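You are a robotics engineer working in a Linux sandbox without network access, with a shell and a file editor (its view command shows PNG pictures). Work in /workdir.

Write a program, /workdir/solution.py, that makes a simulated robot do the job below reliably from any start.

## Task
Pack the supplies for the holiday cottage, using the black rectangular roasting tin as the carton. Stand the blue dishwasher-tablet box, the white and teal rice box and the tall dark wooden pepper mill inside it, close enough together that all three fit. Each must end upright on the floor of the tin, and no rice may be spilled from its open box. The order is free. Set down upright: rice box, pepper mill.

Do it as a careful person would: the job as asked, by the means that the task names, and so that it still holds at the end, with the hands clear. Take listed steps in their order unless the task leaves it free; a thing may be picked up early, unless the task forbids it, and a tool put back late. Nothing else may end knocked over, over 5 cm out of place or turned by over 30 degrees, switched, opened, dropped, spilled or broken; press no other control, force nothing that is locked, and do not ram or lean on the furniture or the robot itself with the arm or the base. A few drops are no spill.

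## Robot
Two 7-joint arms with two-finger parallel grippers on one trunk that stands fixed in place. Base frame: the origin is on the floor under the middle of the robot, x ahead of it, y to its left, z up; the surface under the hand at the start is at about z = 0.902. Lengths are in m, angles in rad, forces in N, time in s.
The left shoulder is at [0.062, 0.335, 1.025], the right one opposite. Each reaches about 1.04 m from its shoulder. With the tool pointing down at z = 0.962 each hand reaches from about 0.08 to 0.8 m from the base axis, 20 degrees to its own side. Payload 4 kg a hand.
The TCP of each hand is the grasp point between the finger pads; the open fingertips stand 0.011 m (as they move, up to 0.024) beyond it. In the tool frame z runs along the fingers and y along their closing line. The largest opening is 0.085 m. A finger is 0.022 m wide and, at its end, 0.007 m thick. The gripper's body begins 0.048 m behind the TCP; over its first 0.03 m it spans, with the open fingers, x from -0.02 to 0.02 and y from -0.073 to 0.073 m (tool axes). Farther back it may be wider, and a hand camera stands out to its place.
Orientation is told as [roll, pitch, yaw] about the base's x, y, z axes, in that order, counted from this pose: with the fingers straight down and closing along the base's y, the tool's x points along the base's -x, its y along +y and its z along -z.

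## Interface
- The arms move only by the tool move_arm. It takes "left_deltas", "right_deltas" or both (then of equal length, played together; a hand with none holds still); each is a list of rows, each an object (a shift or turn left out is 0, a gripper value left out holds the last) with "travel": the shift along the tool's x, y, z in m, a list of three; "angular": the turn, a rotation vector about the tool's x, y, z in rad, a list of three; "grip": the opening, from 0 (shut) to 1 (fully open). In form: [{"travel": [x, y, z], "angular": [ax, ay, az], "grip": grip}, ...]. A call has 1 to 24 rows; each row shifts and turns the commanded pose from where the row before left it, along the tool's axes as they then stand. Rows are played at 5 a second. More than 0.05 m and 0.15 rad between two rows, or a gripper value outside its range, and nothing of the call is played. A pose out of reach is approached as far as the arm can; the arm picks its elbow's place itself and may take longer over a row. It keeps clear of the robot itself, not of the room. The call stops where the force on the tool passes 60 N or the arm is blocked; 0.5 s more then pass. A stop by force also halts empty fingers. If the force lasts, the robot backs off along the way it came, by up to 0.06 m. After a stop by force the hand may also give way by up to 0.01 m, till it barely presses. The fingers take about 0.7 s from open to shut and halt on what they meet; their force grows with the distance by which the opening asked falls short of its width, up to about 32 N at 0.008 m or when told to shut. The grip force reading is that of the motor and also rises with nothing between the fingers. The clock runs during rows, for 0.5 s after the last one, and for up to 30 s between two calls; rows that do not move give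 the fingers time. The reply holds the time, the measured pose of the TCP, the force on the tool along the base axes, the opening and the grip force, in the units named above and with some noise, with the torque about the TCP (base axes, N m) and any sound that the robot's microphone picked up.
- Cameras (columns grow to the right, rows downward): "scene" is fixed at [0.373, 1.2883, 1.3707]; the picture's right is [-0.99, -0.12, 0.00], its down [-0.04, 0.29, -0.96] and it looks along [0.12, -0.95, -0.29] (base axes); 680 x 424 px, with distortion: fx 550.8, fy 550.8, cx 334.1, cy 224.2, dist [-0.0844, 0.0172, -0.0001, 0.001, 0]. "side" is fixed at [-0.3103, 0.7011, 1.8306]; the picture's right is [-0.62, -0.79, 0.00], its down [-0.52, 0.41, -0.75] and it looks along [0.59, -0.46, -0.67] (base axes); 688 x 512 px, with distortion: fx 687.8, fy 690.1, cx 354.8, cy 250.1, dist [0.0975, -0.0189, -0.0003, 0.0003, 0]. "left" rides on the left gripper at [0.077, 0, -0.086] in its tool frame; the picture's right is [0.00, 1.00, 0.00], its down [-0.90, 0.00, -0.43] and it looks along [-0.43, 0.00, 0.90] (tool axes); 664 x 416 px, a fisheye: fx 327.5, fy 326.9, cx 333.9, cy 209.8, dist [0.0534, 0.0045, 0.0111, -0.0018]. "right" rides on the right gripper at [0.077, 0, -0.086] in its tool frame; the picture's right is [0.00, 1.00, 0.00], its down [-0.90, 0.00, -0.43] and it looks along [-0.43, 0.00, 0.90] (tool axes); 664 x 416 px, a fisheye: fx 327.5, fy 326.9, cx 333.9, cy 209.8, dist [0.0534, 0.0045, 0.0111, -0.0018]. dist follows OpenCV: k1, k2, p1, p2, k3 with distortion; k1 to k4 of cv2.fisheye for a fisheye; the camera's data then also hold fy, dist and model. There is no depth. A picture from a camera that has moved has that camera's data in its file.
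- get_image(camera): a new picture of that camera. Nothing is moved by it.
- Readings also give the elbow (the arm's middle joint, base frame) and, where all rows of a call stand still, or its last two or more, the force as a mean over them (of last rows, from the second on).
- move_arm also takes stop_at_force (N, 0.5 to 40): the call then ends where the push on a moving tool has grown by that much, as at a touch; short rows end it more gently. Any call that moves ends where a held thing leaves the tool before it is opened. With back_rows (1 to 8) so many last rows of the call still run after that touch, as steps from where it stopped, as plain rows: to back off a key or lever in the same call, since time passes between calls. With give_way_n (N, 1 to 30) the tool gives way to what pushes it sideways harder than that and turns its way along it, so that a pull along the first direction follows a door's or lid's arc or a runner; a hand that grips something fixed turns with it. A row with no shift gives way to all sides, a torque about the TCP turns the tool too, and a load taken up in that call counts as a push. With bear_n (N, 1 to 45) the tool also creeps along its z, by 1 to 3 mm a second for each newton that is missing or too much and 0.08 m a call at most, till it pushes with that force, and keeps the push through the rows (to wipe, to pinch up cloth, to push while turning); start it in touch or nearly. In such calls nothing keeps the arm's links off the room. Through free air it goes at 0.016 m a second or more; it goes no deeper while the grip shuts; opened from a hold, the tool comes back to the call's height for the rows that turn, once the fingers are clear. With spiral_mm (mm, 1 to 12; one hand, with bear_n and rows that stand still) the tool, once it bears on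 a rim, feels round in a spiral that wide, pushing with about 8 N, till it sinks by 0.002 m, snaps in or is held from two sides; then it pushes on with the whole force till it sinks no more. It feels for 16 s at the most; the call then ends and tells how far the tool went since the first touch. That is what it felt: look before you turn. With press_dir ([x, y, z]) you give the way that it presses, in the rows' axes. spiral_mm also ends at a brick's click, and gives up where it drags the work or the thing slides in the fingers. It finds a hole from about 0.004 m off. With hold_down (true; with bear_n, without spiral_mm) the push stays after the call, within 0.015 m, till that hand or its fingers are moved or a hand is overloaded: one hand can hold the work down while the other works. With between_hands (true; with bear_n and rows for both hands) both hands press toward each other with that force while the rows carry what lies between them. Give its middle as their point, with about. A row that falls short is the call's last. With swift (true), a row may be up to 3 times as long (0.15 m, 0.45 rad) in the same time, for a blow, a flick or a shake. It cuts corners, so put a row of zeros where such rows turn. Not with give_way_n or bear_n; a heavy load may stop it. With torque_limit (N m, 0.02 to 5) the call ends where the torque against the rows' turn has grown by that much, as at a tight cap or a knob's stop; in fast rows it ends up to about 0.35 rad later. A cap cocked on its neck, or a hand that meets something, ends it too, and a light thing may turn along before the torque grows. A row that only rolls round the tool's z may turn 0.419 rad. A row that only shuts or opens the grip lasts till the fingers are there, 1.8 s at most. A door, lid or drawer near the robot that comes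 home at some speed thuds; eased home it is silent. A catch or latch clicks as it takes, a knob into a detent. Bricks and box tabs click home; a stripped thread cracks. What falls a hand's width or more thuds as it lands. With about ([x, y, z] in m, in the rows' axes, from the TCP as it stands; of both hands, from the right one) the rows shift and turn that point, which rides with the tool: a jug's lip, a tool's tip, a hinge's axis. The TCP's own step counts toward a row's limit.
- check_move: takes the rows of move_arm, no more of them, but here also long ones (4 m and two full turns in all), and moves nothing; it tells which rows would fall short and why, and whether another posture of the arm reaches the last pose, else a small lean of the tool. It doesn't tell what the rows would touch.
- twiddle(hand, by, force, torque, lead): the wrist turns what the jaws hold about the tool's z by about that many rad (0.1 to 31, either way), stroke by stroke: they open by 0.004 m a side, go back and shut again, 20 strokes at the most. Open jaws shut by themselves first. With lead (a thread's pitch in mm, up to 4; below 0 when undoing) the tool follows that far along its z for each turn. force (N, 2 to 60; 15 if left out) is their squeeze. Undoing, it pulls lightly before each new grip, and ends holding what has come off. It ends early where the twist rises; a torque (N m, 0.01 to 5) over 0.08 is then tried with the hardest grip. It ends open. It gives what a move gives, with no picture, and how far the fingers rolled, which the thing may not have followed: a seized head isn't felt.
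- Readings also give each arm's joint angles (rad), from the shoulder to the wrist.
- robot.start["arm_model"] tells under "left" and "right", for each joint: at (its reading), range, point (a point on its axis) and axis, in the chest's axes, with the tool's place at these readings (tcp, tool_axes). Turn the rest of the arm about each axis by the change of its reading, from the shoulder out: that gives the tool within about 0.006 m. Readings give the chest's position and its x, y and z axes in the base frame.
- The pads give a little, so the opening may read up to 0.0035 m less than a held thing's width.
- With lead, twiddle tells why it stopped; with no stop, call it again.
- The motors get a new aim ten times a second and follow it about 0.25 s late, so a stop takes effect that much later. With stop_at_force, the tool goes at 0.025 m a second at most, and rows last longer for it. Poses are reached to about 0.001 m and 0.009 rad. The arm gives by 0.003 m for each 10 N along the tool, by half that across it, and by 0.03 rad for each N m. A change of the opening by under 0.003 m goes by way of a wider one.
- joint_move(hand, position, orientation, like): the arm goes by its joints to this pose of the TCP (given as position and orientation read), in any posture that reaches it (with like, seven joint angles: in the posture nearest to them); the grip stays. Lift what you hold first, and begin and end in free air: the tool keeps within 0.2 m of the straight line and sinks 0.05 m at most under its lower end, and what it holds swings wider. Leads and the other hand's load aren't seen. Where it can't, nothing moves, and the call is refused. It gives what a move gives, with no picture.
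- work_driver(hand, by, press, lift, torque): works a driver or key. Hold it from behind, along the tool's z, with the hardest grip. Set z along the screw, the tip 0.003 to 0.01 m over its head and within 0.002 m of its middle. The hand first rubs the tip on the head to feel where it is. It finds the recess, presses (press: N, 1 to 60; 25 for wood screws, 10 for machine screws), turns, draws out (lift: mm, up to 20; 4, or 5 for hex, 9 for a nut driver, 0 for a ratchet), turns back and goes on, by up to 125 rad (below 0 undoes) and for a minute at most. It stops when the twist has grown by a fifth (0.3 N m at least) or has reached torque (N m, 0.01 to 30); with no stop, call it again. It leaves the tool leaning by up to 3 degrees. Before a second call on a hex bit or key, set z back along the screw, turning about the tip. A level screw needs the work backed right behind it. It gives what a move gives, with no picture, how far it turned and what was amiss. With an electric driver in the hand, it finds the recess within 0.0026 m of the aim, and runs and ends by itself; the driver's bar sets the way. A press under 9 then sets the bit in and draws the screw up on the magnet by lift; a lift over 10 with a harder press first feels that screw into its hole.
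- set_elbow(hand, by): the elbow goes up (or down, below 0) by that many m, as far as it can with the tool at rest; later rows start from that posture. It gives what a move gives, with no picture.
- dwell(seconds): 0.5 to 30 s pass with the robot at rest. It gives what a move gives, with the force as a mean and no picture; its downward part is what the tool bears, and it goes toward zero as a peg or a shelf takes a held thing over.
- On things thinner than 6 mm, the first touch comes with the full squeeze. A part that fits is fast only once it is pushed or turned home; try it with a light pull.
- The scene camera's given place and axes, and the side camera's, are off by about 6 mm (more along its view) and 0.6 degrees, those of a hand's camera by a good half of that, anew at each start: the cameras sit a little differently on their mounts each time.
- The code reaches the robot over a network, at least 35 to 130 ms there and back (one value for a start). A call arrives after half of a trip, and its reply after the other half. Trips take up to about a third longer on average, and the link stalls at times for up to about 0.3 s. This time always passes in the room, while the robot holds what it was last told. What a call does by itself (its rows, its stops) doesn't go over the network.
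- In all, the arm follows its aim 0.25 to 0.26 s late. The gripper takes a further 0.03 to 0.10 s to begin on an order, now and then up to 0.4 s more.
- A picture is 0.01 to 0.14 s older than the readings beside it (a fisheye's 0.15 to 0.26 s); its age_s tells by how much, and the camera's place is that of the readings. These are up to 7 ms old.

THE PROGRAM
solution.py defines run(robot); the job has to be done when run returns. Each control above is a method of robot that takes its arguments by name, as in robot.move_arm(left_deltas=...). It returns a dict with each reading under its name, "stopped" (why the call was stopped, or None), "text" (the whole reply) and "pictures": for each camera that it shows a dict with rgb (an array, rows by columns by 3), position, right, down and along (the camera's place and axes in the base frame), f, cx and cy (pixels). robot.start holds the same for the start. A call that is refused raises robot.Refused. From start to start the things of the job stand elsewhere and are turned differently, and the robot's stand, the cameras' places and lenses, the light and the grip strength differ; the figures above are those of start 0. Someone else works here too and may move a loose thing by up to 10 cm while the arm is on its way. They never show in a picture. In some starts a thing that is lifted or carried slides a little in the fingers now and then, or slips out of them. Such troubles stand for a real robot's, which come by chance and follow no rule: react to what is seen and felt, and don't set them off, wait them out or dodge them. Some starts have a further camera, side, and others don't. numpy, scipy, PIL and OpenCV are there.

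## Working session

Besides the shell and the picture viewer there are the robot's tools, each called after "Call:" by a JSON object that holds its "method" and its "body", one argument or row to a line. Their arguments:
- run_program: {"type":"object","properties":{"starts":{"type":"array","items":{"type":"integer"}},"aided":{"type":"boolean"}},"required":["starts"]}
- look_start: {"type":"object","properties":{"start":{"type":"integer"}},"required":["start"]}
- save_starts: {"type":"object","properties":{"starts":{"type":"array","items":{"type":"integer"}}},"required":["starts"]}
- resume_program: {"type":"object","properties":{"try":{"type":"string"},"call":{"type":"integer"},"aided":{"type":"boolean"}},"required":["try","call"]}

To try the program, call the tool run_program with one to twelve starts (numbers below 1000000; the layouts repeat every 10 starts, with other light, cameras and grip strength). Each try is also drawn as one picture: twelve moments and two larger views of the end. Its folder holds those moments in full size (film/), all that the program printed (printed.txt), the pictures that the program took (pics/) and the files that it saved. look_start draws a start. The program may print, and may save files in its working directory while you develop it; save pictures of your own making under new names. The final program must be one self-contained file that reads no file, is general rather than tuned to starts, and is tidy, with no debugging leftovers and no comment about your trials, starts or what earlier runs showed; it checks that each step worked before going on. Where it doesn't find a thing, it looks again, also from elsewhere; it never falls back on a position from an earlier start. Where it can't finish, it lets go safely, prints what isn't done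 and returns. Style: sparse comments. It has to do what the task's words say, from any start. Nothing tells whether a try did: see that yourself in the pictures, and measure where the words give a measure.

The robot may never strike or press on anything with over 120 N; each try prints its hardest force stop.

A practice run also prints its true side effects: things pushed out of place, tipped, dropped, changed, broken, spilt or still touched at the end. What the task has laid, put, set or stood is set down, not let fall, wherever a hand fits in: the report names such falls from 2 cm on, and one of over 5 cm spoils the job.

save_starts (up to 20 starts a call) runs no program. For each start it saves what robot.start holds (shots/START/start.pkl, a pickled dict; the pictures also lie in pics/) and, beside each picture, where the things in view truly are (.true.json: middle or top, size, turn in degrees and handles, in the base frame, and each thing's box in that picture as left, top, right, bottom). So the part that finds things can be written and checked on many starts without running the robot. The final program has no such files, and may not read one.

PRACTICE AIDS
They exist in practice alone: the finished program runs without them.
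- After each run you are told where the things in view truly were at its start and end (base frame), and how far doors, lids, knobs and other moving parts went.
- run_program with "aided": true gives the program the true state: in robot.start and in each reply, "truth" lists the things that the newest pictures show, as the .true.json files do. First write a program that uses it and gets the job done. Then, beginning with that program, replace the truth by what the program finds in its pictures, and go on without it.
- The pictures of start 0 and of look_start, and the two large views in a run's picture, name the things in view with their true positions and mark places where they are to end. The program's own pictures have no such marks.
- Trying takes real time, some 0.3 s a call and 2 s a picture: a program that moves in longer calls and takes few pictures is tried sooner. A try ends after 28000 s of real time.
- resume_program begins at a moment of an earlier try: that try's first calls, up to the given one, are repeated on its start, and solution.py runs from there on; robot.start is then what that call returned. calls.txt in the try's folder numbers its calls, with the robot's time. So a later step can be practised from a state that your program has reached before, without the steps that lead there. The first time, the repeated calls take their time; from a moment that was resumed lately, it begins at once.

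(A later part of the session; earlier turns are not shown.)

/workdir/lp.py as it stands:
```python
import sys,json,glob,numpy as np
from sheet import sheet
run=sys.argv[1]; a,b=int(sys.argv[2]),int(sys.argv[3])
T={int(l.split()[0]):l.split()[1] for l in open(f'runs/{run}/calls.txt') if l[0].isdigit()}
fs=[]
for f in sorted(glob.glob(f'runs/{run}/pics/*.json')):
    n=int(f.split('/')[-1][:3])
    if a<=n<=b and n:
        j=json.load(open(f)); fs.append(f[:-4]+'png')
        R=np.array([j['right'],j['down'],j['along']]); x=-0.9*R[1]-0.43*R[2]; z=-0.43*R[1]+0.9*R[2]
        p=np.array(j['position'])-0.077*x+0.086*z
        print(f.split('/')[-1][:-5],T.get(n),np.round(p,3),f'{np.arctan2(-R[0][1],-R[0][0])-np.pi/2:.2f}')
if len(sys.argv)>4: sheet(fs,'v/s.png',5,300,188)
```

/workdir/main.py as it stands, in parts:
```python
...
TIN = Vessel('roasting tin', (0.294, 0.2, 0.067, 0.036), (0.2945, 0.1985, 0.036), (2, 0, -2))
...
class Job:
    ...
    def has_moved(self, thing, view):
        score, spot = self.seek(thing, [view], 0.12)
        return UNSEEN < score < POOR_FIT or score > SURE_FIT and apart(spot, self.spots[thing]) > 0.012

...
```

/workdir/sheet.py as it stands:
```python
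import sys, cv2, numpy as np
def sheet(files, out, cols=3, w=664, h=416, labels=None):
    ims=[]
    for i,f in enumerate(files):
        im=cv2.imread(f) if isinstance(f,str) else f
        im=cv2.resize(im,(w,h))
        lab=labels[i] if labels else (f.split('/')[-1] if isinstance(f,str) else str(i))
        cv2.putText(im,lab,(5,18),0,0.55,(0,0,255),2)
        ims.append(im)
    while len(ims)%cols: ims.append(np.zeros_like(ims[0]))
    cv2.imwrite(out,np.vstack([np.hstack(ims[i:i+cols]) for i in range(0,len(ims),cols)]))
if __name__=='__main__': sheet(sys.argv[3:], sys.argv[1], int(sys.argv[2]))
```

Call:
{"method": "run_program", "body": {
  "starts": [4510,4521,4532,4543,4554,4565,4576,4587,4598,4609]
}}

```text
start 4510: the program ran to its end; ended at 387 s after 179 calls; force stops 0; side effects: none; picture: runs/023_start4510/film.png
truly, at the start (base frame, m): dishwasher tablet box middle [0.613, -0.297, 0.992], turned 101.0 degrees; roasting tin top [0.43, 0.39, 0.908], turned 0.0 degrees; fragrant rice box middle [0.478, -0.226, 0.989], turned 12.0 degrees; pepper mill middle [0.772, 0.431, 0.981], turned -90.0 degrees; roasting tin middle [0.43, 0.39, 0.936], turned 0.0 degrees; tap spout middle [0.714, -0.16, 1.16], turned to -0.0 degrees (shut 0.0, open 40.0); soap dispenser pump middle [0.59, 0.58, 1.062], slid to -0.0 (shut 0.0, open 0.013); teaspoon middle [0.45, 0.535, 0.911], turned 5.0 degrees; table spoon middle [0.701, 0.343, 0.99], turned 129.0 degrees; small whisk middle [0.701, 0.332, 1.004], turned -69.0 degrees; tap lever middle [0.731, -0.141, 1.01], turned to 0.0 degrees (shut 0.0, open 30.0); washing-up liquid cap middle [0.685, 0.515, 1.12], turned -55.0 degrees; mug middle [0.42, 0.62, 0.951], turned 110.0 degrees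; dishwasher tablet middle [0.604, -0.251, 0.928], turned 101.0 degrees; soap dispenser middle [0.59, 0.57, 0.972], turned -90.0 degrees; dishwasher tablet middle [0.604, -0.251, 0.914], turned 101.0 degrees
truly, at the end (base frame, m): dishwasher tablet box middle [0.46, 0.359, 0.995], turned -180.0 degrees; roasting tin top [0.43, 0.39, 0.908], turned 0.0 degrees; fragrant rice box middle [0.342, 0.394, 0.993], turned 90.0 degrees; pepper mill middle [0.488, 0.431, 0.985], turned -173.0 degrees; pepper mill head middle [0.488, 0.431, 1.091], turned to -0.0 degrees (shut 0.0, open 360.0); tap spout middle [0.714, -0.16, 1.16], turned to -0.0 degrees (shut 0.0, open 40.0); washing-up liquid cap middle [0.685, 0.515, 1.12], turned -55.0 degrees; small whisk middle [0.701, 0.332, 1.004], turned -69.0 degrees; dishwasher tablet middle [0.444, 0.359, 0.932], turned -180.0 degrees; dishwasher tablet middle [0.476, 0.359, 0.932], turned -180.0 degrees; dishwasher tablet middle [0.413, 0.359, 0.932], turned -180.0 degrees; table spoon middle [0.701, 0.343, 0.99], turned 129.0 degrees; dishwasher tablet middle [0.508, 0.359, 0.932], turned 180.0 degrees; roasting tin middle [0.43, 0.39, 0.936], turned 0.0 degrees; dishwasher tablet middle [0.444, 0.359, 0.918], turned -180.0 degrees; soap dispenser pump middle [0.59, 0.58, 1.062], slid to -0.0 (shut 0.0, open 0.013)
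truly, parts that move: tap spout turns from 0 (shut) to 40 (open) degrees: -0 at the start, -0 to -0 on the way, -0 at the end; soap dispenser pump slides from 0 (shut) to 13 (open) mm: -0 at the start, -0 to -0 on the way, -0 at the end; tap lever turns from 0 (shut) to 30 (open) degrees: 0 at the start, 0 to 0 on the way, 0 at the end; tap heat collar turns from 0 (shut) to 70 (open) degrees: 0 at the start, 0 to 0 on the way, 0 at the end; pepper mill head turns from 0 (shut) to 360 (open) degrees: -0 at the start, -0 to -0 on the way, -0 at the end; cup shelf turns from 85 (shut) to 0 (open) degrees: -0 at the start, -0 to -0 on the way, -0 at the end; spray bottle trigger turns from 0 (shut) to 20 (open) degrees: -0 at the start, -0 to -0 on the way, -0 at the end; dish rack wing turns from 72 (shut) to 0 (open) degrees: -0 at the start, -0 to -0 on the way, -0 at the end
All three stand in the tin.

start 4521: the program ran to its end; ended at 380 s after 175 calls; force stops 0; side effects: none; picture: runs/023_start4521/film.png
truly, at the start (base frame, m): dishwasher tablet box middle [0.69, -0.259, 0.992], turned -90.0 degrees; roasting tin top [0.53, 0.44, 0.908], turned 0.0 degrees; fragrant rice box middle [0.58, -0.302, 0.99], turned 168.0 degrees; pepper mill middle [0.872, 0.481, 0.981], turned -90.0 degrees; dishwasher tablet middle [0.69, -0.212, 0.928], turned -90.0 degrees; dishwasher tablet middle [0.69, -0.212, 0.914], turned -90.0 degrees; sink plug middle [0.575, -0.03, 0.751], turned -90.0 degrees; dishwasher tablet middle [0.69, -0.244, 0.928], turned -90.0 degrees; dishwasher tablet middle [0.69, -0.244, 0.914], turned -90.0 degrees; dishwasher tablet middle [0.69, -0.276, 0.929], turned -90.0 degrees; roasting tin middle [0.53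, 0.44, 0.936], turned 0.0 degrees; dishwasher tablet middle [0.69, -0.276, 0.915], turned -90.0 degrees; tap spout middle [0.814, -0.11, 1.16], turned to -0.0 degrees (shut 0.0, open 40.0)
truly, at the end (base frame, m): dishwasher tablet box middle [0.557, 0.411, 0.995], turned 0.0 degrees; roasting tin top [0.53, 0.44, 0.908], turned 0.0 degrees; fragrant rice box middle [0.439, 0.443, 0.993], turned 90.0 degrees; pepper mill middle [0.588, 0.481, 0.985], turned -173.0 degrees; pepper mill head middle [0.588, 0.481, 1.091], turned to -0.0 degrees (shut 0.0, open 360.0); dishwasher tablet middle [0.509, 0.411, 0.932], turned 0.0 degrees; dishwasher tablet middle [0.541, 0.411, 0.932], turned 0.0 degrees; dishwasher tablet middle [0.509, 0.411, 0.918], turned 0.0 degrees; dishwasher tablet middle [0.572, 0.411, 0.932], turned 0.0 degrees; roasting tin middle [0.53, 0.44, 0.936], turned 0.0 degrees; dishwasher tablet middle [0.541, 0.411, 0.918], turned 0.0 degrees; dishwasher tablet middle [0.604, 0.411, 0.932], turned 0.0 degrees; dishwasher tablet middle [0.573, 0.411, 0.918], turned 0.0 degrees; small whisk middle [0.801, 0.382, 1.004], turned -69.0 degrees; table spoon middle [0.801, 0.393, 0.99], turned 129.0 degrees; dish rack wing middle [0.726, -0.551, 1.04], turned to -0.0 degrees (shut 72.0, open 0.0)
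truly, parts that move: tap spout turns from 0 (shut) to 40 (open) degrees: -0 at the start, -0 to -0 on the way, -0 at the end; soap dispenser pump slides from 0 (shut) to 13 (open) mm: -0 at the start, -0 to -0 on the way, -0 at the end; dish rack wing turns from 72 (shut) to 0 (open) degrees: -0 at the start, -0 to -0 on the way, -0 at the end; cup shelf turns from 85 (shut) to 0 (open) degrees: -0 at the start, -0 to -0 on the way, -0 at the end; pepper mill head turns from 0 (shut) to 360 (open) degrees: -0 at the start, -0 to -0 on the way, -0 at the end; tap lever turns from 0 (shut) to 30 (open) degrees: 0 at the start, 0 to 0 on the way, 0 at the end; tap heat collar turns from 0 (shut) to 70 (open) degrees: 0 at the start, 0 to 0 on the way, 0 at the end; spray bottle trigger turns from 0 (shut) to 20 (open) degrees: -0 at the start, -0 to -0 on the way, -0 at the end
All three stand in the tin.

start 4532: the program ran to its end; ended at 380 s after 178 calls; force stops 0; side effects: none; picture: runs/023_start4532/film.png
truly, at the start (base frame, m): dishwasher tablet box middle [0.642, -0.328, 0.992], turned -142.0 degrees; roasting tin top [0.48, 0.39, 0.908], turned 0.0 degrees; fragrant rice box middle [0.501, -0.344, 0.99], turned -81.0 degrees; pepper mill middle [0.822, 0.431, 0.981], turned -90.0 degrees; roasting tin middle [0.48, 0.39, 0.936], turned 0.0 degrees; teaspoon middle [0.5, 0.535, 0.911], turned 5.0 degrees; soap dispenser pump middle [0.64, 0.58, 1.062], slid to -0.0 (shut 0.0, open 0.013); mug middle [0.47, 0.62, 0.951], turned 110.0 degrees; table spoon middle [0.751, 0.343, 0.99], turned 129.0 degrees; small whisk middle [0.751, 0.332, 1.004], turned -69.0 degrees; washing-up liquid cap middle [0.735, 0.515, 1.12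], turned -55.0 degrees; soap dispenser middle [0.64, 0.57, 0.972], turned -90.0 degrees; fork middle [0.766, 0.368, 0.984], turned -38.0 degrees; bowl scraper middle [0.776, 0.318, 0.997], turned -64.0 degrees; washing-up liquid middle [0.735, 0.515, 1.015], turned -55.0 degrees; coffee spoon middle [0.782, 0.352, 0.961], turned 115.0 degrees
truly, at the end (base frame, m): dishwasher tablet box middle [0.507, 0.361, 0.995], turned -1.0 degrees; roasting tin top [0.48, 0.39, 0.908], turned 0.0 degrees; fragrant rice box middle [0.392, 0.392, 0.993], turned -90.0 degrees; pepper mill middle [0.54, 0.43, 0.985], turned -173.0 degrees; pepper mill head middle [0.54, 0.43, 1.091], turned to 0.0 degrees (shut 0.0, open 360.0); dishwasher tablet middle [0.459, 0.361, 0.932], turned -1.0 degrees; dishwasher tablet middle [0.491, 0.361, 0.932], turned -1.0 degrees; dishwasher tablet middle [0.523, 0.36, 0.932], turned -1.0 degrees; roasting tin middle [0.48, 0.39, 0.936], turned 0.0 degrees; dishwasher tablet middle [0.459, 0.361, 0.918], turned -1.0 degrees; dishwasher tablet middle [0.555, 0.36, 0.932], turned -1.0 degrees; dishwasher tablet middle [0.491, 0.361, 0.918], turned -1.0 degrees; dishwasher tablet middle [0.523, 0.361, 0.918], turned -1.0 degrees; washing-up liquid cap middle [0.735, 0.515, 1.12], turned -55.0 degrees; small whisk middle [0.751, 0.332, 1.004], turned -69.0 degrees; tap spout middle [0.764, -0.16, 1.16], turned to -0.0 degrees (shut 0.0, open 40.0)
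truly, parts that move: soap dispenser pump slides from 0 (shut) to 13 (open) mm: -0 at the start, -0 to -0 on the way, -0 at the end; tap spout turns from 0 (shut) to 40 (open) degrees: -0 at the start, -0 to -0 on the way, -0 at the end; pepper mill head turns from 0 (shut) to 360 (open) degrees: -0 at the start, -0 to -0 on the way, 0 at the end; cup shelf turns from 85 (shut) to 0 (open) degrees: -0 at the start, -0 to -0 on the way, -0 at the end; spray bottle trigger turns from 0 (shut) to 20 (open) degrees: -0 at the start, -0 to -0 on the way, -0 at the end; dish rack wing turns from 72 (shut) to 0 (open) degrees: -0 at the start, -0 to -0 on the way, -0 at the end; tap lever turns from 0 (shut) to 30 (open) degrees: 0 at the start, 0 to 0 on the way, 0 at the end; tap heat collar turns from 0 (shut) to 70 (open) degrees: 0 at the start, 0 to 0 on the way, 0 at the end
All three stand in the tin.

start 4543: the program ran to its end; ended at 379 s after 179 calls; force stops 0; side effects: none; picture: runs/023_start4543/film.png
truly, at the start (base frame, m): dishwasher tablet box middle [0.601, -0.28, 0.992], turned -112.0 degrees; roasting tin top [0.48, 0.39, 0.908], turned 0.0 degrees; fragrant rice box middle [0.49, -0.327, 0.99], turned -90.0 degrees; pepper mill middle [0.822, 0.431, 0.981], turned -90.0 degrees; roasting tin middle [0.48, 0.39, 0.936], turned 0.0 degrees; teaspoon middle [0.5, 0.535, 0.911], turned 5.0 degrees; mug middle [0.47, 0.62, 0.951], turned 110.0 degrees; soap dispenser pump middle [0.64, 0.58, 1.062], slid to -0.0 (shut 0.0, open 0.013); table spoon middle [0.751, 0.343, 0.99], turned 129.0 degrees; small whisk middle [0.751, 0.332, 1.004], turned -69.0 degrees; washing-up liquid cap middle [0.735, 0.515, 1.12],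 turned -55.0 degrees; soap dispenser middle [0.64, 0.57, 0.972], turned -90.0 degrees; fork middle [0.766, 0.368, 0.984], turned -38.0 degrees; bowl scraper middle [0.776, 0.318, 0.997], turned -64.0 degrees; washing-up liquid middle [0.735, 0.515, 1.015], turned -55.0 degrees; coffee spoon middle [0.782, 0.352, 0.961], turned 115.0 degrees
truly, at the end (base frame, m): dishwasher tablet box middle [0.505, 0.359, 0.995], turned 0.0 degrees; roasting tin top [0.48, 0.39, 0.908], turned 0.0 degrees; fragrant rice box middle [0.39, 0.394, 0.993], turned -90.0 degrees; pepper mill middle [0.538, 0.434, 0.985], turned -170.0 degrees; pepper mill head middle [0.538, 0.434, 1.091], turned to -0.0 degrees (shut 0.0, open 360.0); dishwasher tablet middle [0.456, 0.359, 0.932], turned 0.0 degrees; dishwasher tablet middle [0.488, 0.359, 0.932], turned 0.0 degrees; dishwasher tablet middle [0.52, 0.358, 0.932], turned 0.0 degrees; roasting tin middle [0.48, 0.39, 0.936], turned 0.0 degrees; dishwasher tablet middle [0.456, 0.359, 0.918], turned 0.0 degrees; dishwasher tablet middle [0.553, 0.359, 0.932], turned 0.0 degrees; dishwasher tablet middle [0.488, 0.359, 0.918], turned 0.0 degrees; dishwasher tablet middle [0.553, 0.359, 0.918], turned 0.0 degrees; washing-up liquid cap middle [0.735, 0.515, 1.12], turned -55.0 degrees; small whisk middle [0.751, 0.332, 1.004], turned -69.0 degrees; tap spout middle [0.764, -0.16, 1.16], turned to -0.0 degrees (shut 0.0, open 40.0)
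truly, parts that move: soap dispenser pump slides from 0 (shut) to 13 (open) mm: -0 at the start, -0 to -0 on the way, -0 at the end; tap spout turns from 0 (shut) to 40 (open) degrees: -0 at the start, -0 to -0 on the way, -0 at the end; pepper mill head turns from 0 (shut) to 360 (open) degrees: -0 at the start, -0 to -0 on the way, -0 at the end; cup shelf turns from 85 (shut) to 0 (open) degrees: -0 at the start, -0 to -0 on the way, -0 at the end; spray bottle trigger turns from 0 (shut) to 20 (open) degrees: -0 at the start, -0 to -0 on the way, -0 at the end; dish rack wing turns from 72 (shut) to 0 (open) degrees: -0 at the start, -0 to -0 on the way, -0 at the end; tap lever turns from 0 (shut) to 30 (open) degrees: 0 at the start, 0 to 0 on the way, 0 at the end; tap heat collar turns from 0 (shut) to 70 (open) degrees: 0 at the start, 0 to 0 on the way, 0 at the end
The tablet box has slid in the fingers and is taken afresh.
All three stand in the tin.

start 4554: the program ran to its end; ended at 417 s after 200 calls; force stops 0; side effects: none; picture: runs/023_start4554/film.png
truly, at the start (base frame, m): dishwasher tablet box middle [0.559, -0.276, 0.992], turned 76.0 degrees; roasting tin top [0.43, 0.44, 0.908], turned 0.0 degrees; fragrant rice box middle [0.44, -0.277, 0.99], turned -90.0 degrees; pepper mill middle [0.772, 0.481, 0.981], turned -90.0 degrees; tap spout middle [0.714, -0.109, 1.16], turned to -0.0 degrees (shut 0.0, open 40.0); roasting tin middle [0.43, 0.44, 0.936], turned 0.0 degrees; dishwasher tablet middle [0.548, -0.323, 0.929], turned 76.0 degrees; tap lever middle [0.731, -0.091, 1.01], turned to 0.0 degrees (shut 0.0, open 30.0); tap heat collar middle [0.731, -0.122, 0.975], turned to 0.0 degrees (shut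 0.0, open 70.0); sink plug middle [0.475, -0.03, 0.751], turned -90.0 degrees
truly, at the end (base frame, m): dishwasher tablet box middle [0.46, 0.41, 0.995], turned 180.0 degrees; roasting tin top [0.43, 0.44, 0.908], turned 0.0 degrees; fragrant rice box middle [0.343, 0.442, 0.993], turned -90.0 degrees; pepper mill middle [0.495, 0.476, 0.985], turned 180.0 degrees; pepper mill head middle [0.495, 0.476, 1.091], turned to -0.5 degrees (shut 0.0, open 360.0); small whisk middle [0.701, 0.382, 1.004], turned -69.0 degrees; table spoon middle [0.701, 0.393, 0.99], turned 129.0 degrees; dishwasher tablet middle [0.444, 0.41, 0.932], turned 180.0 degrees; dishwasher tablet middle [0.476, 0.41, 0.932], turned 180.0 degrees; dishwasher tablet middle [0.413, 0.41, 0.932], turned 180.0 degrees; dishwasher tablet middle [0.508, 0.41, 0.932], turned 180.0 degrees; roasting tin middle [0.43, 0.44, 0.936], turned 0.0 degrees; washing-up liquid cap middle [0.685, 0.565, 1.12], turned -55.0 degrees; tap spout middle [0.714, -0.109, 1.16], turned to -0.0 degrees (shut 0.0, open 40.0); dish rack wing middle [0.626, -0.551, 1.04], turned to -0.0 degrees (shut 72.0, open 0.0); cup shelf middle [0.629, -0.418, 0.965], turned to -0.0 degrees (shut 85.0, open 0.0)
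truly, parts that move: tap spout turns from 0 (shut) to 40 (open) degrees: -0 at the start, -0 to -0 on the way, -0 at the end; tap lever turns from 0 (shut) to 30 (open) degrees: 0 at the start, 0 to 0 on the way, 0 at the end; tap heat collar turns from 0 (shut) to 70 (open) degrees: 0 at the start, 0 to 0 on the way, 0 at the end; soap dispenser pump slides from 0 (shut) to 13 (open) mm: -0 at the start, -0 to -0 on the way, -0 at the end; pepper mill head turns from 0 (shut) to 360 (open) degrees: -0 at the start, -0.5 to -0 on the way, -0.5 at the end; dish rack wing turns from 72 (shut) to 0 (open) degrees: -0 at the start, -0 to -0 on the way, -0 at the end; cup shelf turns from 85 (shut) to 0 (open) degrees: -0 at the start, -0 to -0 on the way, -0 at the end; spray bottle trigger turns from 0 (shut) to 20 (open) degrees: -0 at the start, -0 to -0 on the way, -0 at the end
The rice box has slid in the fingers and is taken afresh.
All three stand in the tin.

start 4565: the program ran to its end; ended at 447 s after 218 calls; force stops 0; side effects: none; picture: runs/023_start4565/film.png
truly, at the start (base frame, m): dishwasher tablet box middle [0.56, -0.233, 0.991], turned -13.0 degrees; roasting tin top [0.43, 0.39, 0.908], turned 0.0 degrees; fragrant rice box middle [0.506, -0.355, 0.99], turned 1.0 degrees; pepper mill middle [0.772, 0.431, 0.981], turned -90.0 degrees; tap spout middle [0.714, -0.16, 1.16], turned to -0.0 degrees (shut 0.0, open 40.0); tap lever middle [0.731, -0.141, 1.01], turned to 0.0 degrees (shut 0.0, open 30.0); tap heat collar middle [0.731, -0.172, 0.975], turned to 0.0 degrees (shut 0.0, open 70.0); roasting tin middle [0.43, 0.39, 0.936], turned 0.0 degrees; sink plug middle [0.475, -0.08, 0.751], turned -90.0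 degrees
truly, at the end (base frame, m): dishwasher tablet box middle [0.457, 0.361, 0.995], turned 0.0 degrees; roasting tin top [0.43, 0.39, 0.908], turned 0.0 degrees; fragrant rice box middle [0.341, 0.394, 0.993], turned 90.0 degrees; pepper mill middle [0.492, 0.429, 0.985], turned -173.0 degrees; pepper mill head middle [0.492, 0.429, 1.091], turned to -0.0 degrees (shut 0.0, open 360.0); small whisk middle [0.701, 0.332, 1.004], turned -69.0 degrees; washing-up liquid cap middle [0.685, 0.515, 1.12], turned -55.0 degrees; tap spout middle [0.714, -0.16, 1.16], turned to -0.0 degrees (shut 0.0, open 40.0); dishwasher tablet middle [0.442, 0.36, 0.932], turned 0.0 degrees; dishwasher tablet middle [0.474, 0.36, 0.932], turned 0.0 degrees; table spoon middle [0.701, 0.343, 0.99], turned 129.0 degrees; dishwasher tablet middle [0.41, 0.36, 0.932], turned 0.0 degrees; dishwasher tablet middle [0.506, 0.36, 0.932], turned 0.0 degrees; roasting tin middle [0.43, 0.39, 0.936], turned 0.0 degrees; soap dispenser pump middle [0.59, 0.58, 1.062], slid to -0.0 (shut 0.0, open 0.013); bowl scraper middle [0.726, 0.318, 0.997], turned -64.0 degrees
truly, parts that move: tap spout turns from 0 (shut) to 40 (open) degrees: -0 at the start, -0 to -0 on the way, -0 at the end; tap lever turns from 0 (shut) to 30 (open) degrees: 0 at the start, 0 to 0 on the way, 0 at the end; tap heat collar turns from 0 (shut) to 70 (open) degrees: 0 at the start, 0 to 0 on the way, 0 at the end; soap dispenser pump slides from 0 (shut) to 13 (open) mm: -0 at the start, -0 to -0 on the way, -0 at the end; pepper mill head turns from 0 (shut) to 360 (open) degrees: -0 at the start, -0 to -0 on the way, -0 at the end; cup shelf turns from 85 (shut) to 0 (open) degrees: -0 at the start, -0 to -0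 on the way, -0 at the end; spray bottle trigger turns from 0 (shut) to 20 (open) degrees: -0 at the start, -0 to -0 on the way, -0 at the end; dish rack wing turns from 72 (shut) to 0 (open) degrees: -0 at the start, -0 to -0 on the way, -0 at the end
All three stand in the tin.

start 4576: the program ran to its end; ended at 577 s after 281 calls; force stops 0; side effects: none; picture: runs/023_start4576/film.png
truly, at the start (base frame, m): dishwasher tablet box middle [0.529, -0.242, 0.992], turned -98.0 degrees; roasting tin top [0.43, 0.44, 0.908], turned 0.0 degrees; fragrant rice box middle [0.44, -0.277, 0.99], turned -90.0 degrees; pepper mill middle [0.772, 0.481, 0.981], turned -90.0 degrees; tap spout middle [0.714, -0.11, 1.16], turned to -0.0 degrees (shut 0.0, open 40.0); tap lever middle [0.731, -0.091, 1.01], turned to 0.0 degrees (shut 0.0, open 30.0); sink plug middle [0.475, -0.03, 0.751], turned -90.0 degrees; tap heat collar middle [0.731, -0.122, 0.975], turned to 0.0 degrees (shut 0.0, open 70.0); roasting tin middle [0.43, 0.44, 0.936], turned 0.0 degrees
truly, at the end (base frame, m): dishwasher tablet box middle [0.458, 0.412, 0.995], turned 0.0 degrees; roasting tin top [0.43, 0.44, 0.908], turned 0.0 degrees; fragrant rice box middle [0.341, 0.442, 0.993], turned -90.0 degrees; pepper mill middle [0.488, 0.482, 0.985], turned -179.0 degrees; pepper mill head middle [0.488, 0.482, 1.091], turned to -0.0 degrees (shut 0.0, open 360.0); small whisk middle [0.701, 0.382, 1.004], turned -69.0 degrees; table spoon middle [0.701, 0.393, 0.99], turned 129.0 degrees; dishwasher tablet middle [0.442, 0.411, 0.932], turned 0.0 degrees; dishwasher tablet middle [0.475, 0.412, 0.932], turned 0.0 degrees; dishwasher tablet middle [0.41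, 0.412, 0.932], turned 0.0 degrees; dishwasher tablet middle [0.506, 0.412, 0.932], turned 1.0 degrees; tap spout middle [0.714, -0.11, 1.16], turned to -0.0 degrees (shut 0.0, open 40.0); roasting tin middle [0.43, 0.44, 0.936], turned 0.0 degrees; dishwasher tablet middle [0.474, 0.412, 0.918], turned 0.0 degrees; dish rack wing middle [0.626, -0.551, 1.04], turned to -0.0 degrees (shut 72.0, open 0.0); cup shelf middle [0.629, -0.418, 0.965], turned to -0.0 degrees (shut 85.0, open 0.0)
truly, parts that move: tap spout turns from 0 (shut) to 40 (open) degrees: -0 at the start, -0 to -0 on the way, -0 at the end; tap lever turns from 0 (shut) to 30 (open) degrees: 0 at the start, 0 to 0 on the way, 0 at the end; tap heat collar turns from 0 (shut) to 70 (open) degrees: 0 at the start, 0 to 0 on the way, 0 at the end; soap dispenser pump slides from 0 (shut) to 13 (open) mm: -0 at the start, -0 to -0 on the way, -0 at the end; pepper mill head turns from 0 (shut) to 360 (open) degrees: -0 at the start, -0 to -0 on the way, -0 at the end; dish rack wing turns from 72 (shut) to 0 (open) degrees: -0 at the start, -0 to -0 on the way, -0 at the end; cup shelf turns from 85 (shut) to 0 (open) degrees: -0 at the start, -0 to -0 on the way, -0 at the end; spray bottle trigger turns from 0 (shut) to 20 (open) degrees: -0 at the start, -0 to -0 on the way, -0 at the end
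The tablet box has slid in the fingers and is taken afresh.
The pepper mill has slipped out of the fingers.
All three stand in the tin.

start 4587: the program ran to its end; ended at 391 s after 178 calls; force stops 0; side effects: none; picture: runs/023_start4587/film.png
truly, at the start (base frame, m): dishwasher tablet box middle [0.647, -0.3, 0.992], turned 0.0 degrees; roasting tin top [0.444, 0.413, 0.908], turned 9.0 degrees; fragrant rice box middle [0.49, -0.277, 0.99], turned -90.0 degrees; pepper mill middle [0.822, 0.481, 0.981], turned -90.0 degrees; roasting tin middle [0.444, 0.413, 0.936], turned 9.0 degrees; tap spout middle [0.764, -0.11, 1.16], turned to -0.0 degrees (shut 0.0, open 40.0); tap lever middle [0.781, -0.091, 1.01], turned to 0.0 degrees (shut 0.0, open 30.0)
truly, at the end (base frame, m): dishwasher tablet box middle [0.481, 0.387, 0.995], turned -171.0 degrees; roasting tin top [0.444, 0.413, 0.908], turned 9.0 degrees; fragrant rice box middle [0.355, 0.4, 0.993], turned -81.0 degrees; pepper mill middle [0.498, 0.463, 0.985], turned -159.0 degrees; pepper mill head middle [0.498, 0.463, 1.091], turned to 0.7 degrees (shut 0.0, open 360.0); dishwasher tablet middle [0.433, 0.38, 0.932], turned -171.0 degrees; dishwasher tablet middle [0.465, 0.385, 0.932], turned -171.0 degrees; dishwasher tablet middle [0.496, 0.39, 0.932], turned -171.0 degrees; dishwasher tablet middle [0.528, 0.394, 0.932], turned -171.0 degrees; roasting tin middle [0.444, 0.413, 0.936], turned 9.0 degrees; small whisk middle [0.751, 0.382, 1.004], turned -69.0 degrees; table spoon middle [0.751, 0.393, 0.99], turned 129.0 degrees; dish rack wing middle [0.676, -0.551, 1.04], turned to -0.0 degrees (shut 72.0, open 0.0); cup shelf middle [0.679, -0.418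, 0.965], turned to -0.0 degrees (shut 85.0, open 0.0); washing-up liquid cap middle [0.735, 0.565, 1.12], turned -55.0 degrees; dish rack middle [0.671, -0.569, 1.049], turned -90.0 degrees
truly, parts that move: tap spout turns from 0 (shut) to 40 (open) degrees: -0 at the start, -0 to -0 on the way, -0 at the end; tap lever turns from 0 (shut) to 30 (open) degrees: 0 at the start, 0 to 0 on the way, 0 at the end; soap dispenser pump slides from 0 (shut) to 13 (open) mm: -0 at the start, -0 to -0 on the way, -0 at the end; pepper mill head turns from 0 (shut) to 360 (open) degrees: -0 at the start, -0 to 0.7 on the way, 0.7 at the end; dish rack wing turns from 72 (shut) to 0 (open) degrees: -0 at the start, -0 to -0 on the way, -0 at the end; cup shelf turns from 85 (shut) to 0 (open) degrees: -0 at the start, -0 to -0 on the way, -0 at the end; spray bottle trigger turns from 0 (shut) to 20 (open) degrees: -0 at the start, -0 to -0 on the way, -0 at the end; tap heat collar turns from 0 (shut) to 70 (open) degrees: 0 at the start, 0 to 0 on the way, 0 at the end
All three stand in the tin.

start 4598: the program ran to its end; ended at 384 s after 177 calls; force stops 0; side effects: none; picture: runs/023_start4598/film.png
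truly, at the start (base frame, m): dishwasher tablet box middle [0.609, -0.252, 0.991], turned -13.0 degrees; roasting tin top [0.48, 0.39, 0.908], turned 0.0 degrees; fragrant rice box middle [0.49, -0.327, 0.99], turned -90.0 degrees; pepper mill middle [0.822, 0.431, 0.981], turned -90.0 degrees; roasting tin middle [0.48, 0.39, 0.936], turned 0.0 degrees; teaspoon middle [0.5, 0.535, 0.911], turned 5.0 degrees; tap spout middle [0.764, -0.16, 1.16], turned to -0.0 degrees (shut 0.0, open 40.0); table spoon middle [0.751, 0.343, 0.99], turned 129.0 degrees; mug middle [0.47, 0.62, 0.951], turned 110.0 degrees; small whisk middle [0.751, 0.332, 1.004], turned -69.0 degrees; soap dispenser pump middle [0.64, 0.58, 1.062], slid to -0.0 (shut 0.0, open 0.013); washing-up liquid cap middle [0.735, 0.515, 1.12], turned -55.0 degrees
truly, at the end (base frame, m): dishwasher tablet box middle [0.507, 0.359, 0.995], turned 0.0 degrees; roasting tin top [0.48, 0.39, 0.908], turned 0.0 degrees; fragrant rice box middle [0.391, 0.392, 0.993], turned -90.0 degrees; pepper mill middle [0.54, 0.431, 0.985], turned -173.0 degrees; pepper mill head middle [0.54, 0.431, 1.091], turned to -0.0 degrees (shut 0.0, open 360.0); dishwasher tablet middle [0.491, 0.359, 0.932], turned 0.0 degrees; dishwasher tablet middle [0.523, 0.359, 0.932], turned 0.0 degrees; roasting tin middle [0.48, 0.39, 0.936], turned 0.0 degrees; dishwasher tablet middle [0.555, 0.358, 0.932], turned 0.0 degrees; dishwasher tablet middle [0.523, 0.359, 0.918], turned 0.0 degrees; washing-up liquid cap middle [0.735, 0.515, 1.12], turned -55.0 degrees; small whisk middle [0.751, 0.332, 1.004], turned -69.0 degrees; tap spout middle [0.764, -0.16, 1.16], turned to -0.0 degrees (shut 0.0, open 40.0); soap dispenser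 pump middle [0.64, 0.58, 1.062], slid to -0.0 (shut 0.0, open 0.013); table spoon middle [0.751, 0.343, 0.99], turned 129.0 degrees; cup shelf middle [0.679, -0.468, 0.965], turned to -0.0 degrees (shut 85.0, open 0.0)
truly, parts that move: tap spout turns from 0 (shut) to 40 (open) degrees: -0 at the start, -0 to -0 on the way, -0 at the end; soap dispenser pump slides from 0 (shut) to 13 (open) mm: -0 at the start, -0 to -0 on the way, -0 at the end; pepper mill head turns from 0 (shut) to 360 (open) degrees: -0 at the start, -0 to -0 on the way, -0 at the end; cup shelf turns from 85 (shut) to 0 (open) degrees: -0 at the start, -0 to -0 on the way, -0 at the end; dish rack wing turns from 72 (shut) to 0 (open) degrees: -0 at the start, -0 to -0 on the way, -0 at the end; spray bottle trigger turns from 0 (shut) to 20 (open) degrees: -0 at the start, -0 to -0 on the way, -0 at the end; tap lever turns from 0 (shut) to 30 (open) degrees: 0 at the start, 0 to 0 on the way, 0 at the end; tap heat collar turns from 0 (shut) to 70 (open) degrees: 0 at the start, 0 to 0 on the way, 0 at the end
All three stand in the tin.

start 4609: the program ran to its end; ended at 407 s after 191 calls; force stops 0; side effects: none; picture: runs/023_start4609/film.png
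truly, at the start (base frame, m): dishwasher tablet box middle [0.699, -0.339, 0.992], turned 153.0 degrees; roasting tin top [0.53, 0.39, 0.908], turned 0.0 degrees; fragrant rice box middle [0.54, -0.327, 0.99], turned -90.0 degrees; pepper mill middle [0.872, 0.431, 0.981], turned -90.0 degrees; tap spout middle [0.814, -0.16, 1.16], turned to -0.0 degrees (shut 0.0, open 40.0); tap lever middle [0.831, -0.141, 1.01], turned to 0.0 degrees (shut 0.0, open 30.0); roasting tin middle [0.53, 0.39, 0.936], turned 0.0 degrees; sink plug middle [0.575, -0.08, 0.751], turned -90.0 degrees; tap heat collar middle [0.831, -0.172, 0.975], turned to 0.0 degrees (shut 0.0, open 70.0)
truly, at the end (base frame, m): dishwasher tablet box middle [0.56, 0.359, 0.995], turned 180.0 degrees; roasting tin top [0.53, 0.39, 0.908], turned 0.0 degrees; fragrant rice box middle [0.44, 0.391, 0.993], turned -90.0 degrees; pepper mill middle [0.59, 0.43, 0.985], turned -173.0 degrees; pepper mill head middle [0.59, 0.43, 1.091], turned to -0.0 degrees (shut 0.0, open 360.0); dishwasher tablet middle [0.512, 0.359, 0.932], turned 180.0 degrees; dishwasher tablet middle [0.544, 0.359, 0.932], turned 180.0 degrees; roasting tin middle [0.53, 0.39, 0.936], turned 0.0 degrees; dishwasher tablet middle [0.576, 0.359, 0.932], turned 180.0 degrees; dishwasher tablet middle [0.608, 0.359, 0.932], turned 180.0 degrees; soap dispenser pump middle [0.69, 0.58, 1.062], slid to -0.0 (shut 0.0, open 0.013); washing-up liquid cap middle [0.785, 0.515, 1.12], turned -55.0 degrees; small whisk middle [0.801, 0.332, 1.004], turned -69.0 degrees; tap spout middle [0.814, -0.16, 1.16], turned to -0.0 degrees (shut 0.0, open 40.0); table spoon middle [0.801, 0.343, 0.99], turned 129.0 degrees; teaspoon middle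 [0.55, 0.535, 0.911], turned 5.0 degrees
truly, parts that move: tap spout turns from 0 (shut) to 40 (open) degrees: -0 at the start, -0 to -0 on the way, -0 at the end; tap lever turns from 0 (shut) to 30 (open) degrees: 0 at the start, 0 to 0 on the way, 0 at the end; tap heat collar turns from 0 (shut) to 70 (open) degrees: 0 at the start, 0 to 0 on the way, 0 at the end; soap dispenser pump slides from 0 (shut) to 13 (open) mm: -0 at the start, -0 to -0 on the way, -0 at the end; cup shelf turns from 85 (shut) to 0 (open) degrees: -0 at the start, -0 to -0 on the way, -0 at the end; dish rack wing turns from 72 (shut) to 0 (open) degrees: -0 at the start, -0 to -0 on the way, -0 at the end; spray bottle trigger turns from 0 (shut) to 20 (open) degrees: -0 at the start, -0 to -0 on the way, -0 at the end; pepper mill head turns from 0 (shut) to 360 (open) degrees: -0 at the start, -0 to -0 on the way, -0 at the end
All three stand in the tin.
```

```bash
cd /workdir; sed -i 's/T={int(l.split()\[0\])/T={int(l.split()[0])/' lp.py; for s in 4565 4576 4609; do echo == $s; python lp.py 023_start$s 1 400 | sed 's/\[/ /g; s/\]//g' | awk '{printf "%s %s %s %s; ",substr($1,1,5),$3,$4,$5} END{print ""}' | sed 's/ 0\./ ./g; s/-0\./-./g; s/\(\.[0-9][0-9]\)[0-9]/\1/g'; done
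```

```text
== 4565
010_l .45 .36 1.27; 013_l .49 .5 1.27; 015_l .49 .32 1.27; 018_l .59 .43 1.26; 020_l .55 .33 1.27; 024_r .45 -.22 1.26; 026_r .57 -.32 1.26; 029_r .56 -.2 1.27; 031_r .45 -.32 1.26; 036_r .38 -.29 1.27; 042_r .36 -.07 1.26; 045_r .49 -.29 1.27; 053_r .50 -.35 1.11; 058_r .50 -.35 1.04; 060_r .50 -.35 1.07; 063_r .34 -.29 1.07; 065_r .34 -.01 1.07; 073_r .31 -.04 1.27; 076_l .38 .38 1.27; 081_l .31 .01 1.27; 086_l .34 -.02 1.12; 091_l .34 -.02 1.05; 093_l .34 -.02 1.07; 095_l .34 .15 1.07; 099_l .34 .14 1.13; 101_l .33 .24 1.13; 103_l .33 .39 1.13; 112_l .34 .38 1.27; 115_r .52 -.23 1.26; 120_r .56 -.23 1.11; 124_r .56 -.23 1.04; 127_r .56 -.23 1.07; 129_r .34 -.24 1.07; 131_r .34 -.02 1.07; 138_r .31 -.04 1.27; 142_l .34 .38 1.27; 146_l .31 .01 1.27; 151_l .34 -.01 1.12; 155_l .34 -.02 1.06; 157_l .34 -.01 1.08; 160_l .34 .15 1.07; 162_l .34 .15 1.14; 164_l .45 .21 1.14; 166_l .45 .36 1.14; 170_l .45 .36 1.09; 173_l .45 .36 1.17; 176_l .34 .15 1.17; 184_l .30 .17 1.27; 186_l .34 .38 1.27; 188_l .30 .17 1.27; 193_l .34 .15 1.12; 197_l .34 .15 1.06; 200_l .34 .15 1.08; 202_l .34 .15 1.08; 204_l .34 .15 1.14; 206_l .45 .21 1.14; 208_l .45 .36 1.15; 213_l .45 .36 1.08; 218_l .36 .37 1.27; 220_l .36 .37 1.27; 222_l .71 .42 1.27; 227_l .74 .43 1.15; 231_l .77 .43 1.07; 233_l .76 .43 1.09; 235_l .77 .43 1.23; 239_l .56 .45 1.16; 241_l .48 .43 1.17; 251_l .38 .38 1.27; 253_l .32 .37 1.27; 
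== 4576
010_l .45 .36 1.27; 013_l .50 .5 1.27; 015_l .50 .32 1.27; 018_l .6 .44 1.26; 020_l .55 .33 1.27; 024_r .45 -.22 1.27; 026_r .57 -.33 1.27; 029_r .55 -.2 1.26; 031_r .45 -.32 1.27; 036_r .38 -.3 1.26; 042_r .36 -.07 1.27; 047_r .44 -.26 1.27; 053_r .44 -.27 1.11; 058_r .44 -.27 1.06; 060_r .44 -.27 1.09; 063_r .34 -.27 1.09; 065_r .34 -.01 1.09; 073_r .32 -.05 1.27; 076_l .38 .42 1.27; 081_l .32 .01 1.27; 086_l .34 -.01 1.11; 091_l .34 -.01 1.05; 093_l .34 -.01 1.07; 095_l .34 .15 1.07; 098_l .34 .15 1.13; 100_l .34 .29 1.13; 102_l .34 .15 1.14; 111_l .31 .17 1.27; 113_l .38 .43 1.27; 115_l .31 .17 1.27; 120_l .34 .15 1.11; 124_l .34 .15 1.05; 127_l .34 .15 1.07; 129_l .34 .15 1.07; 131_l .34 .15 1.13; 133_l .34 .29 1.13; 136_l .34 .15 1.13; 144_l .31 .17 1.27; 146_l .38 .42 1.27; 148_l .31 .17 1.26; 153_l .34 .15 1.12; 157_l .34 .15 1.05; 159_l .34 .15 1.07; 162_l .34 .15 1.07; 164_l .34 .15 1.13; 166_l .34 .29 1.13; 168_l .34 .44 1.13; 176_l .34 .42 1.27; 179_r .48 -.24 1.27; 184_r .52 -.24 1.11; 188_r .52 -.24 1.04; 191_r .52 -.24 1.07; 193_r .34 -.25 1.07; 195_r .34 -.02 1.08; 204_r .31 -.05 1.27; 207_l .34 .43 1.27; 211_l .32 .01 1.27; 216_l .34 -.02 1.12; 220_l .34 -.02 1.06; 223_l .34 -.02 1.08; 230_l .31 .01 1.27; 234_l .34 .42 1.27; 239_l .31 .01 1.27; 243_l .34 -.01 1.12; 247_l .34 -.01 1.06; 250_l .34 -.01 1.07; 252_l .34 .15 1.07; 254_l .34 .15 1.14; 256_l .45 .26 1.14; 258_l .45 .41 1.14; 266_l .36 .42 1.27; 268_l .37 .42 1.27; 270_l .71 .47 1.27; 274_l .74 .48 1.15; 279_l .77 .48 1.07; 281_l .77 .48 1.09; 286_l .71 .47 1.27; 288_l .36 .42 1.27; 290_l .71 .48 1.26; 295_l .74 .49 1.16; 299_l .77 .49 1.07; 301_l .77 .49 1.09; 303_l .77 .49 1.22; 306_l .56 .50 1.16; 308_l .49 .48 1.16; 316_l .39 .43 1.27; 318_l .32 .41 1.27; 
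== 4609
010_l .45 .35 1.27; 013_l .50 .5 1.26; 015_l .49 .31 1.27; 018_l .6 .44 1.27; 020_l .56 .32 1.27; 024_r .44 -.22 1.27; 026_r .57 -.33 1.26; 029_r .56 -.20 1.27; 031_r .44 -.33 1.26; 036_r .37 -.30 1.26; 042_r .36 -.08 1.26; 047_r .57 -.33 1.27; 053_r .54 -.32 1.10; 058_r .53 -.32 1.04; 060_r .53 -.32 1.07; 063_r .44 -.33 1.06; 065_r .44 -.02 1.07; 073_r .41 -.04 1.26; 076_l .48 .38 1.27; 079_l .41 .00 1.27; 084_l .44 -.02 1.11; 089_l .44 -.02 1.05; 091_l .44 -.02 1.07; 093_l .44 .14 1.07; 096_l .44 .14 1.13; 098_l .44 .24 1.13; 100_l .44 .39 1.13; 109_l .44 .38 1.27; 112_r .65 -.33 1.26; 117_r .69 -.33 1.11; 121_r .69 -.33 1.05; 124_r .69 -.33 1.07; 126_r .44 -.32 1.07; 128_r .44 -.02 1.07; 135_r .41 -.04 1.26; 139_l .44 .38 1.27; 143_l .41 .00 1.27; 148_l .44 -.02 1.12; 152_l .44 -.01 1.05; 154_l .44 -.01 1.07; 157_l .44 .14 1.07; 159_l .44 .15 1.14; 161_l .55 .20 1.14; 163_l .56 .35 1.14; 171_l .46 .37 1.27; 173_l .46 .37 1.27; 176_l .78 .41 1.27; 180_l .84 .43 1.15; 185_l .87 .43 1.07; 187_l .87 .42 1.09; 189_l .87 .42 1.22; 192_l .66 .45 1.17; 194_l .58 .43 1.16; 202_l .48 .38 1.27; 207_l .58 .46 1.16; 211_l .58 .43 1.08; 213_l .59 .43 1.10; 215_l .59 .42 1.10; 222_l .48 .38 1.27; 224_l .42 .37 1.27; 
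```

```bash
cd /workdir
python - <<'E'
from sheet import sheet
a='runs/023_start4565/pics/';b='runs/023_start4576/pics/';c='runs/023_start4609/pics/'
sheet([a+'166_left.png',a+'170_left.png',a+'173_left.png',b+'100_left.png',b+'166_left.png',c+'202_left.png'],'v/s.png',3,498,312)
E
```

```text
(no output)
```

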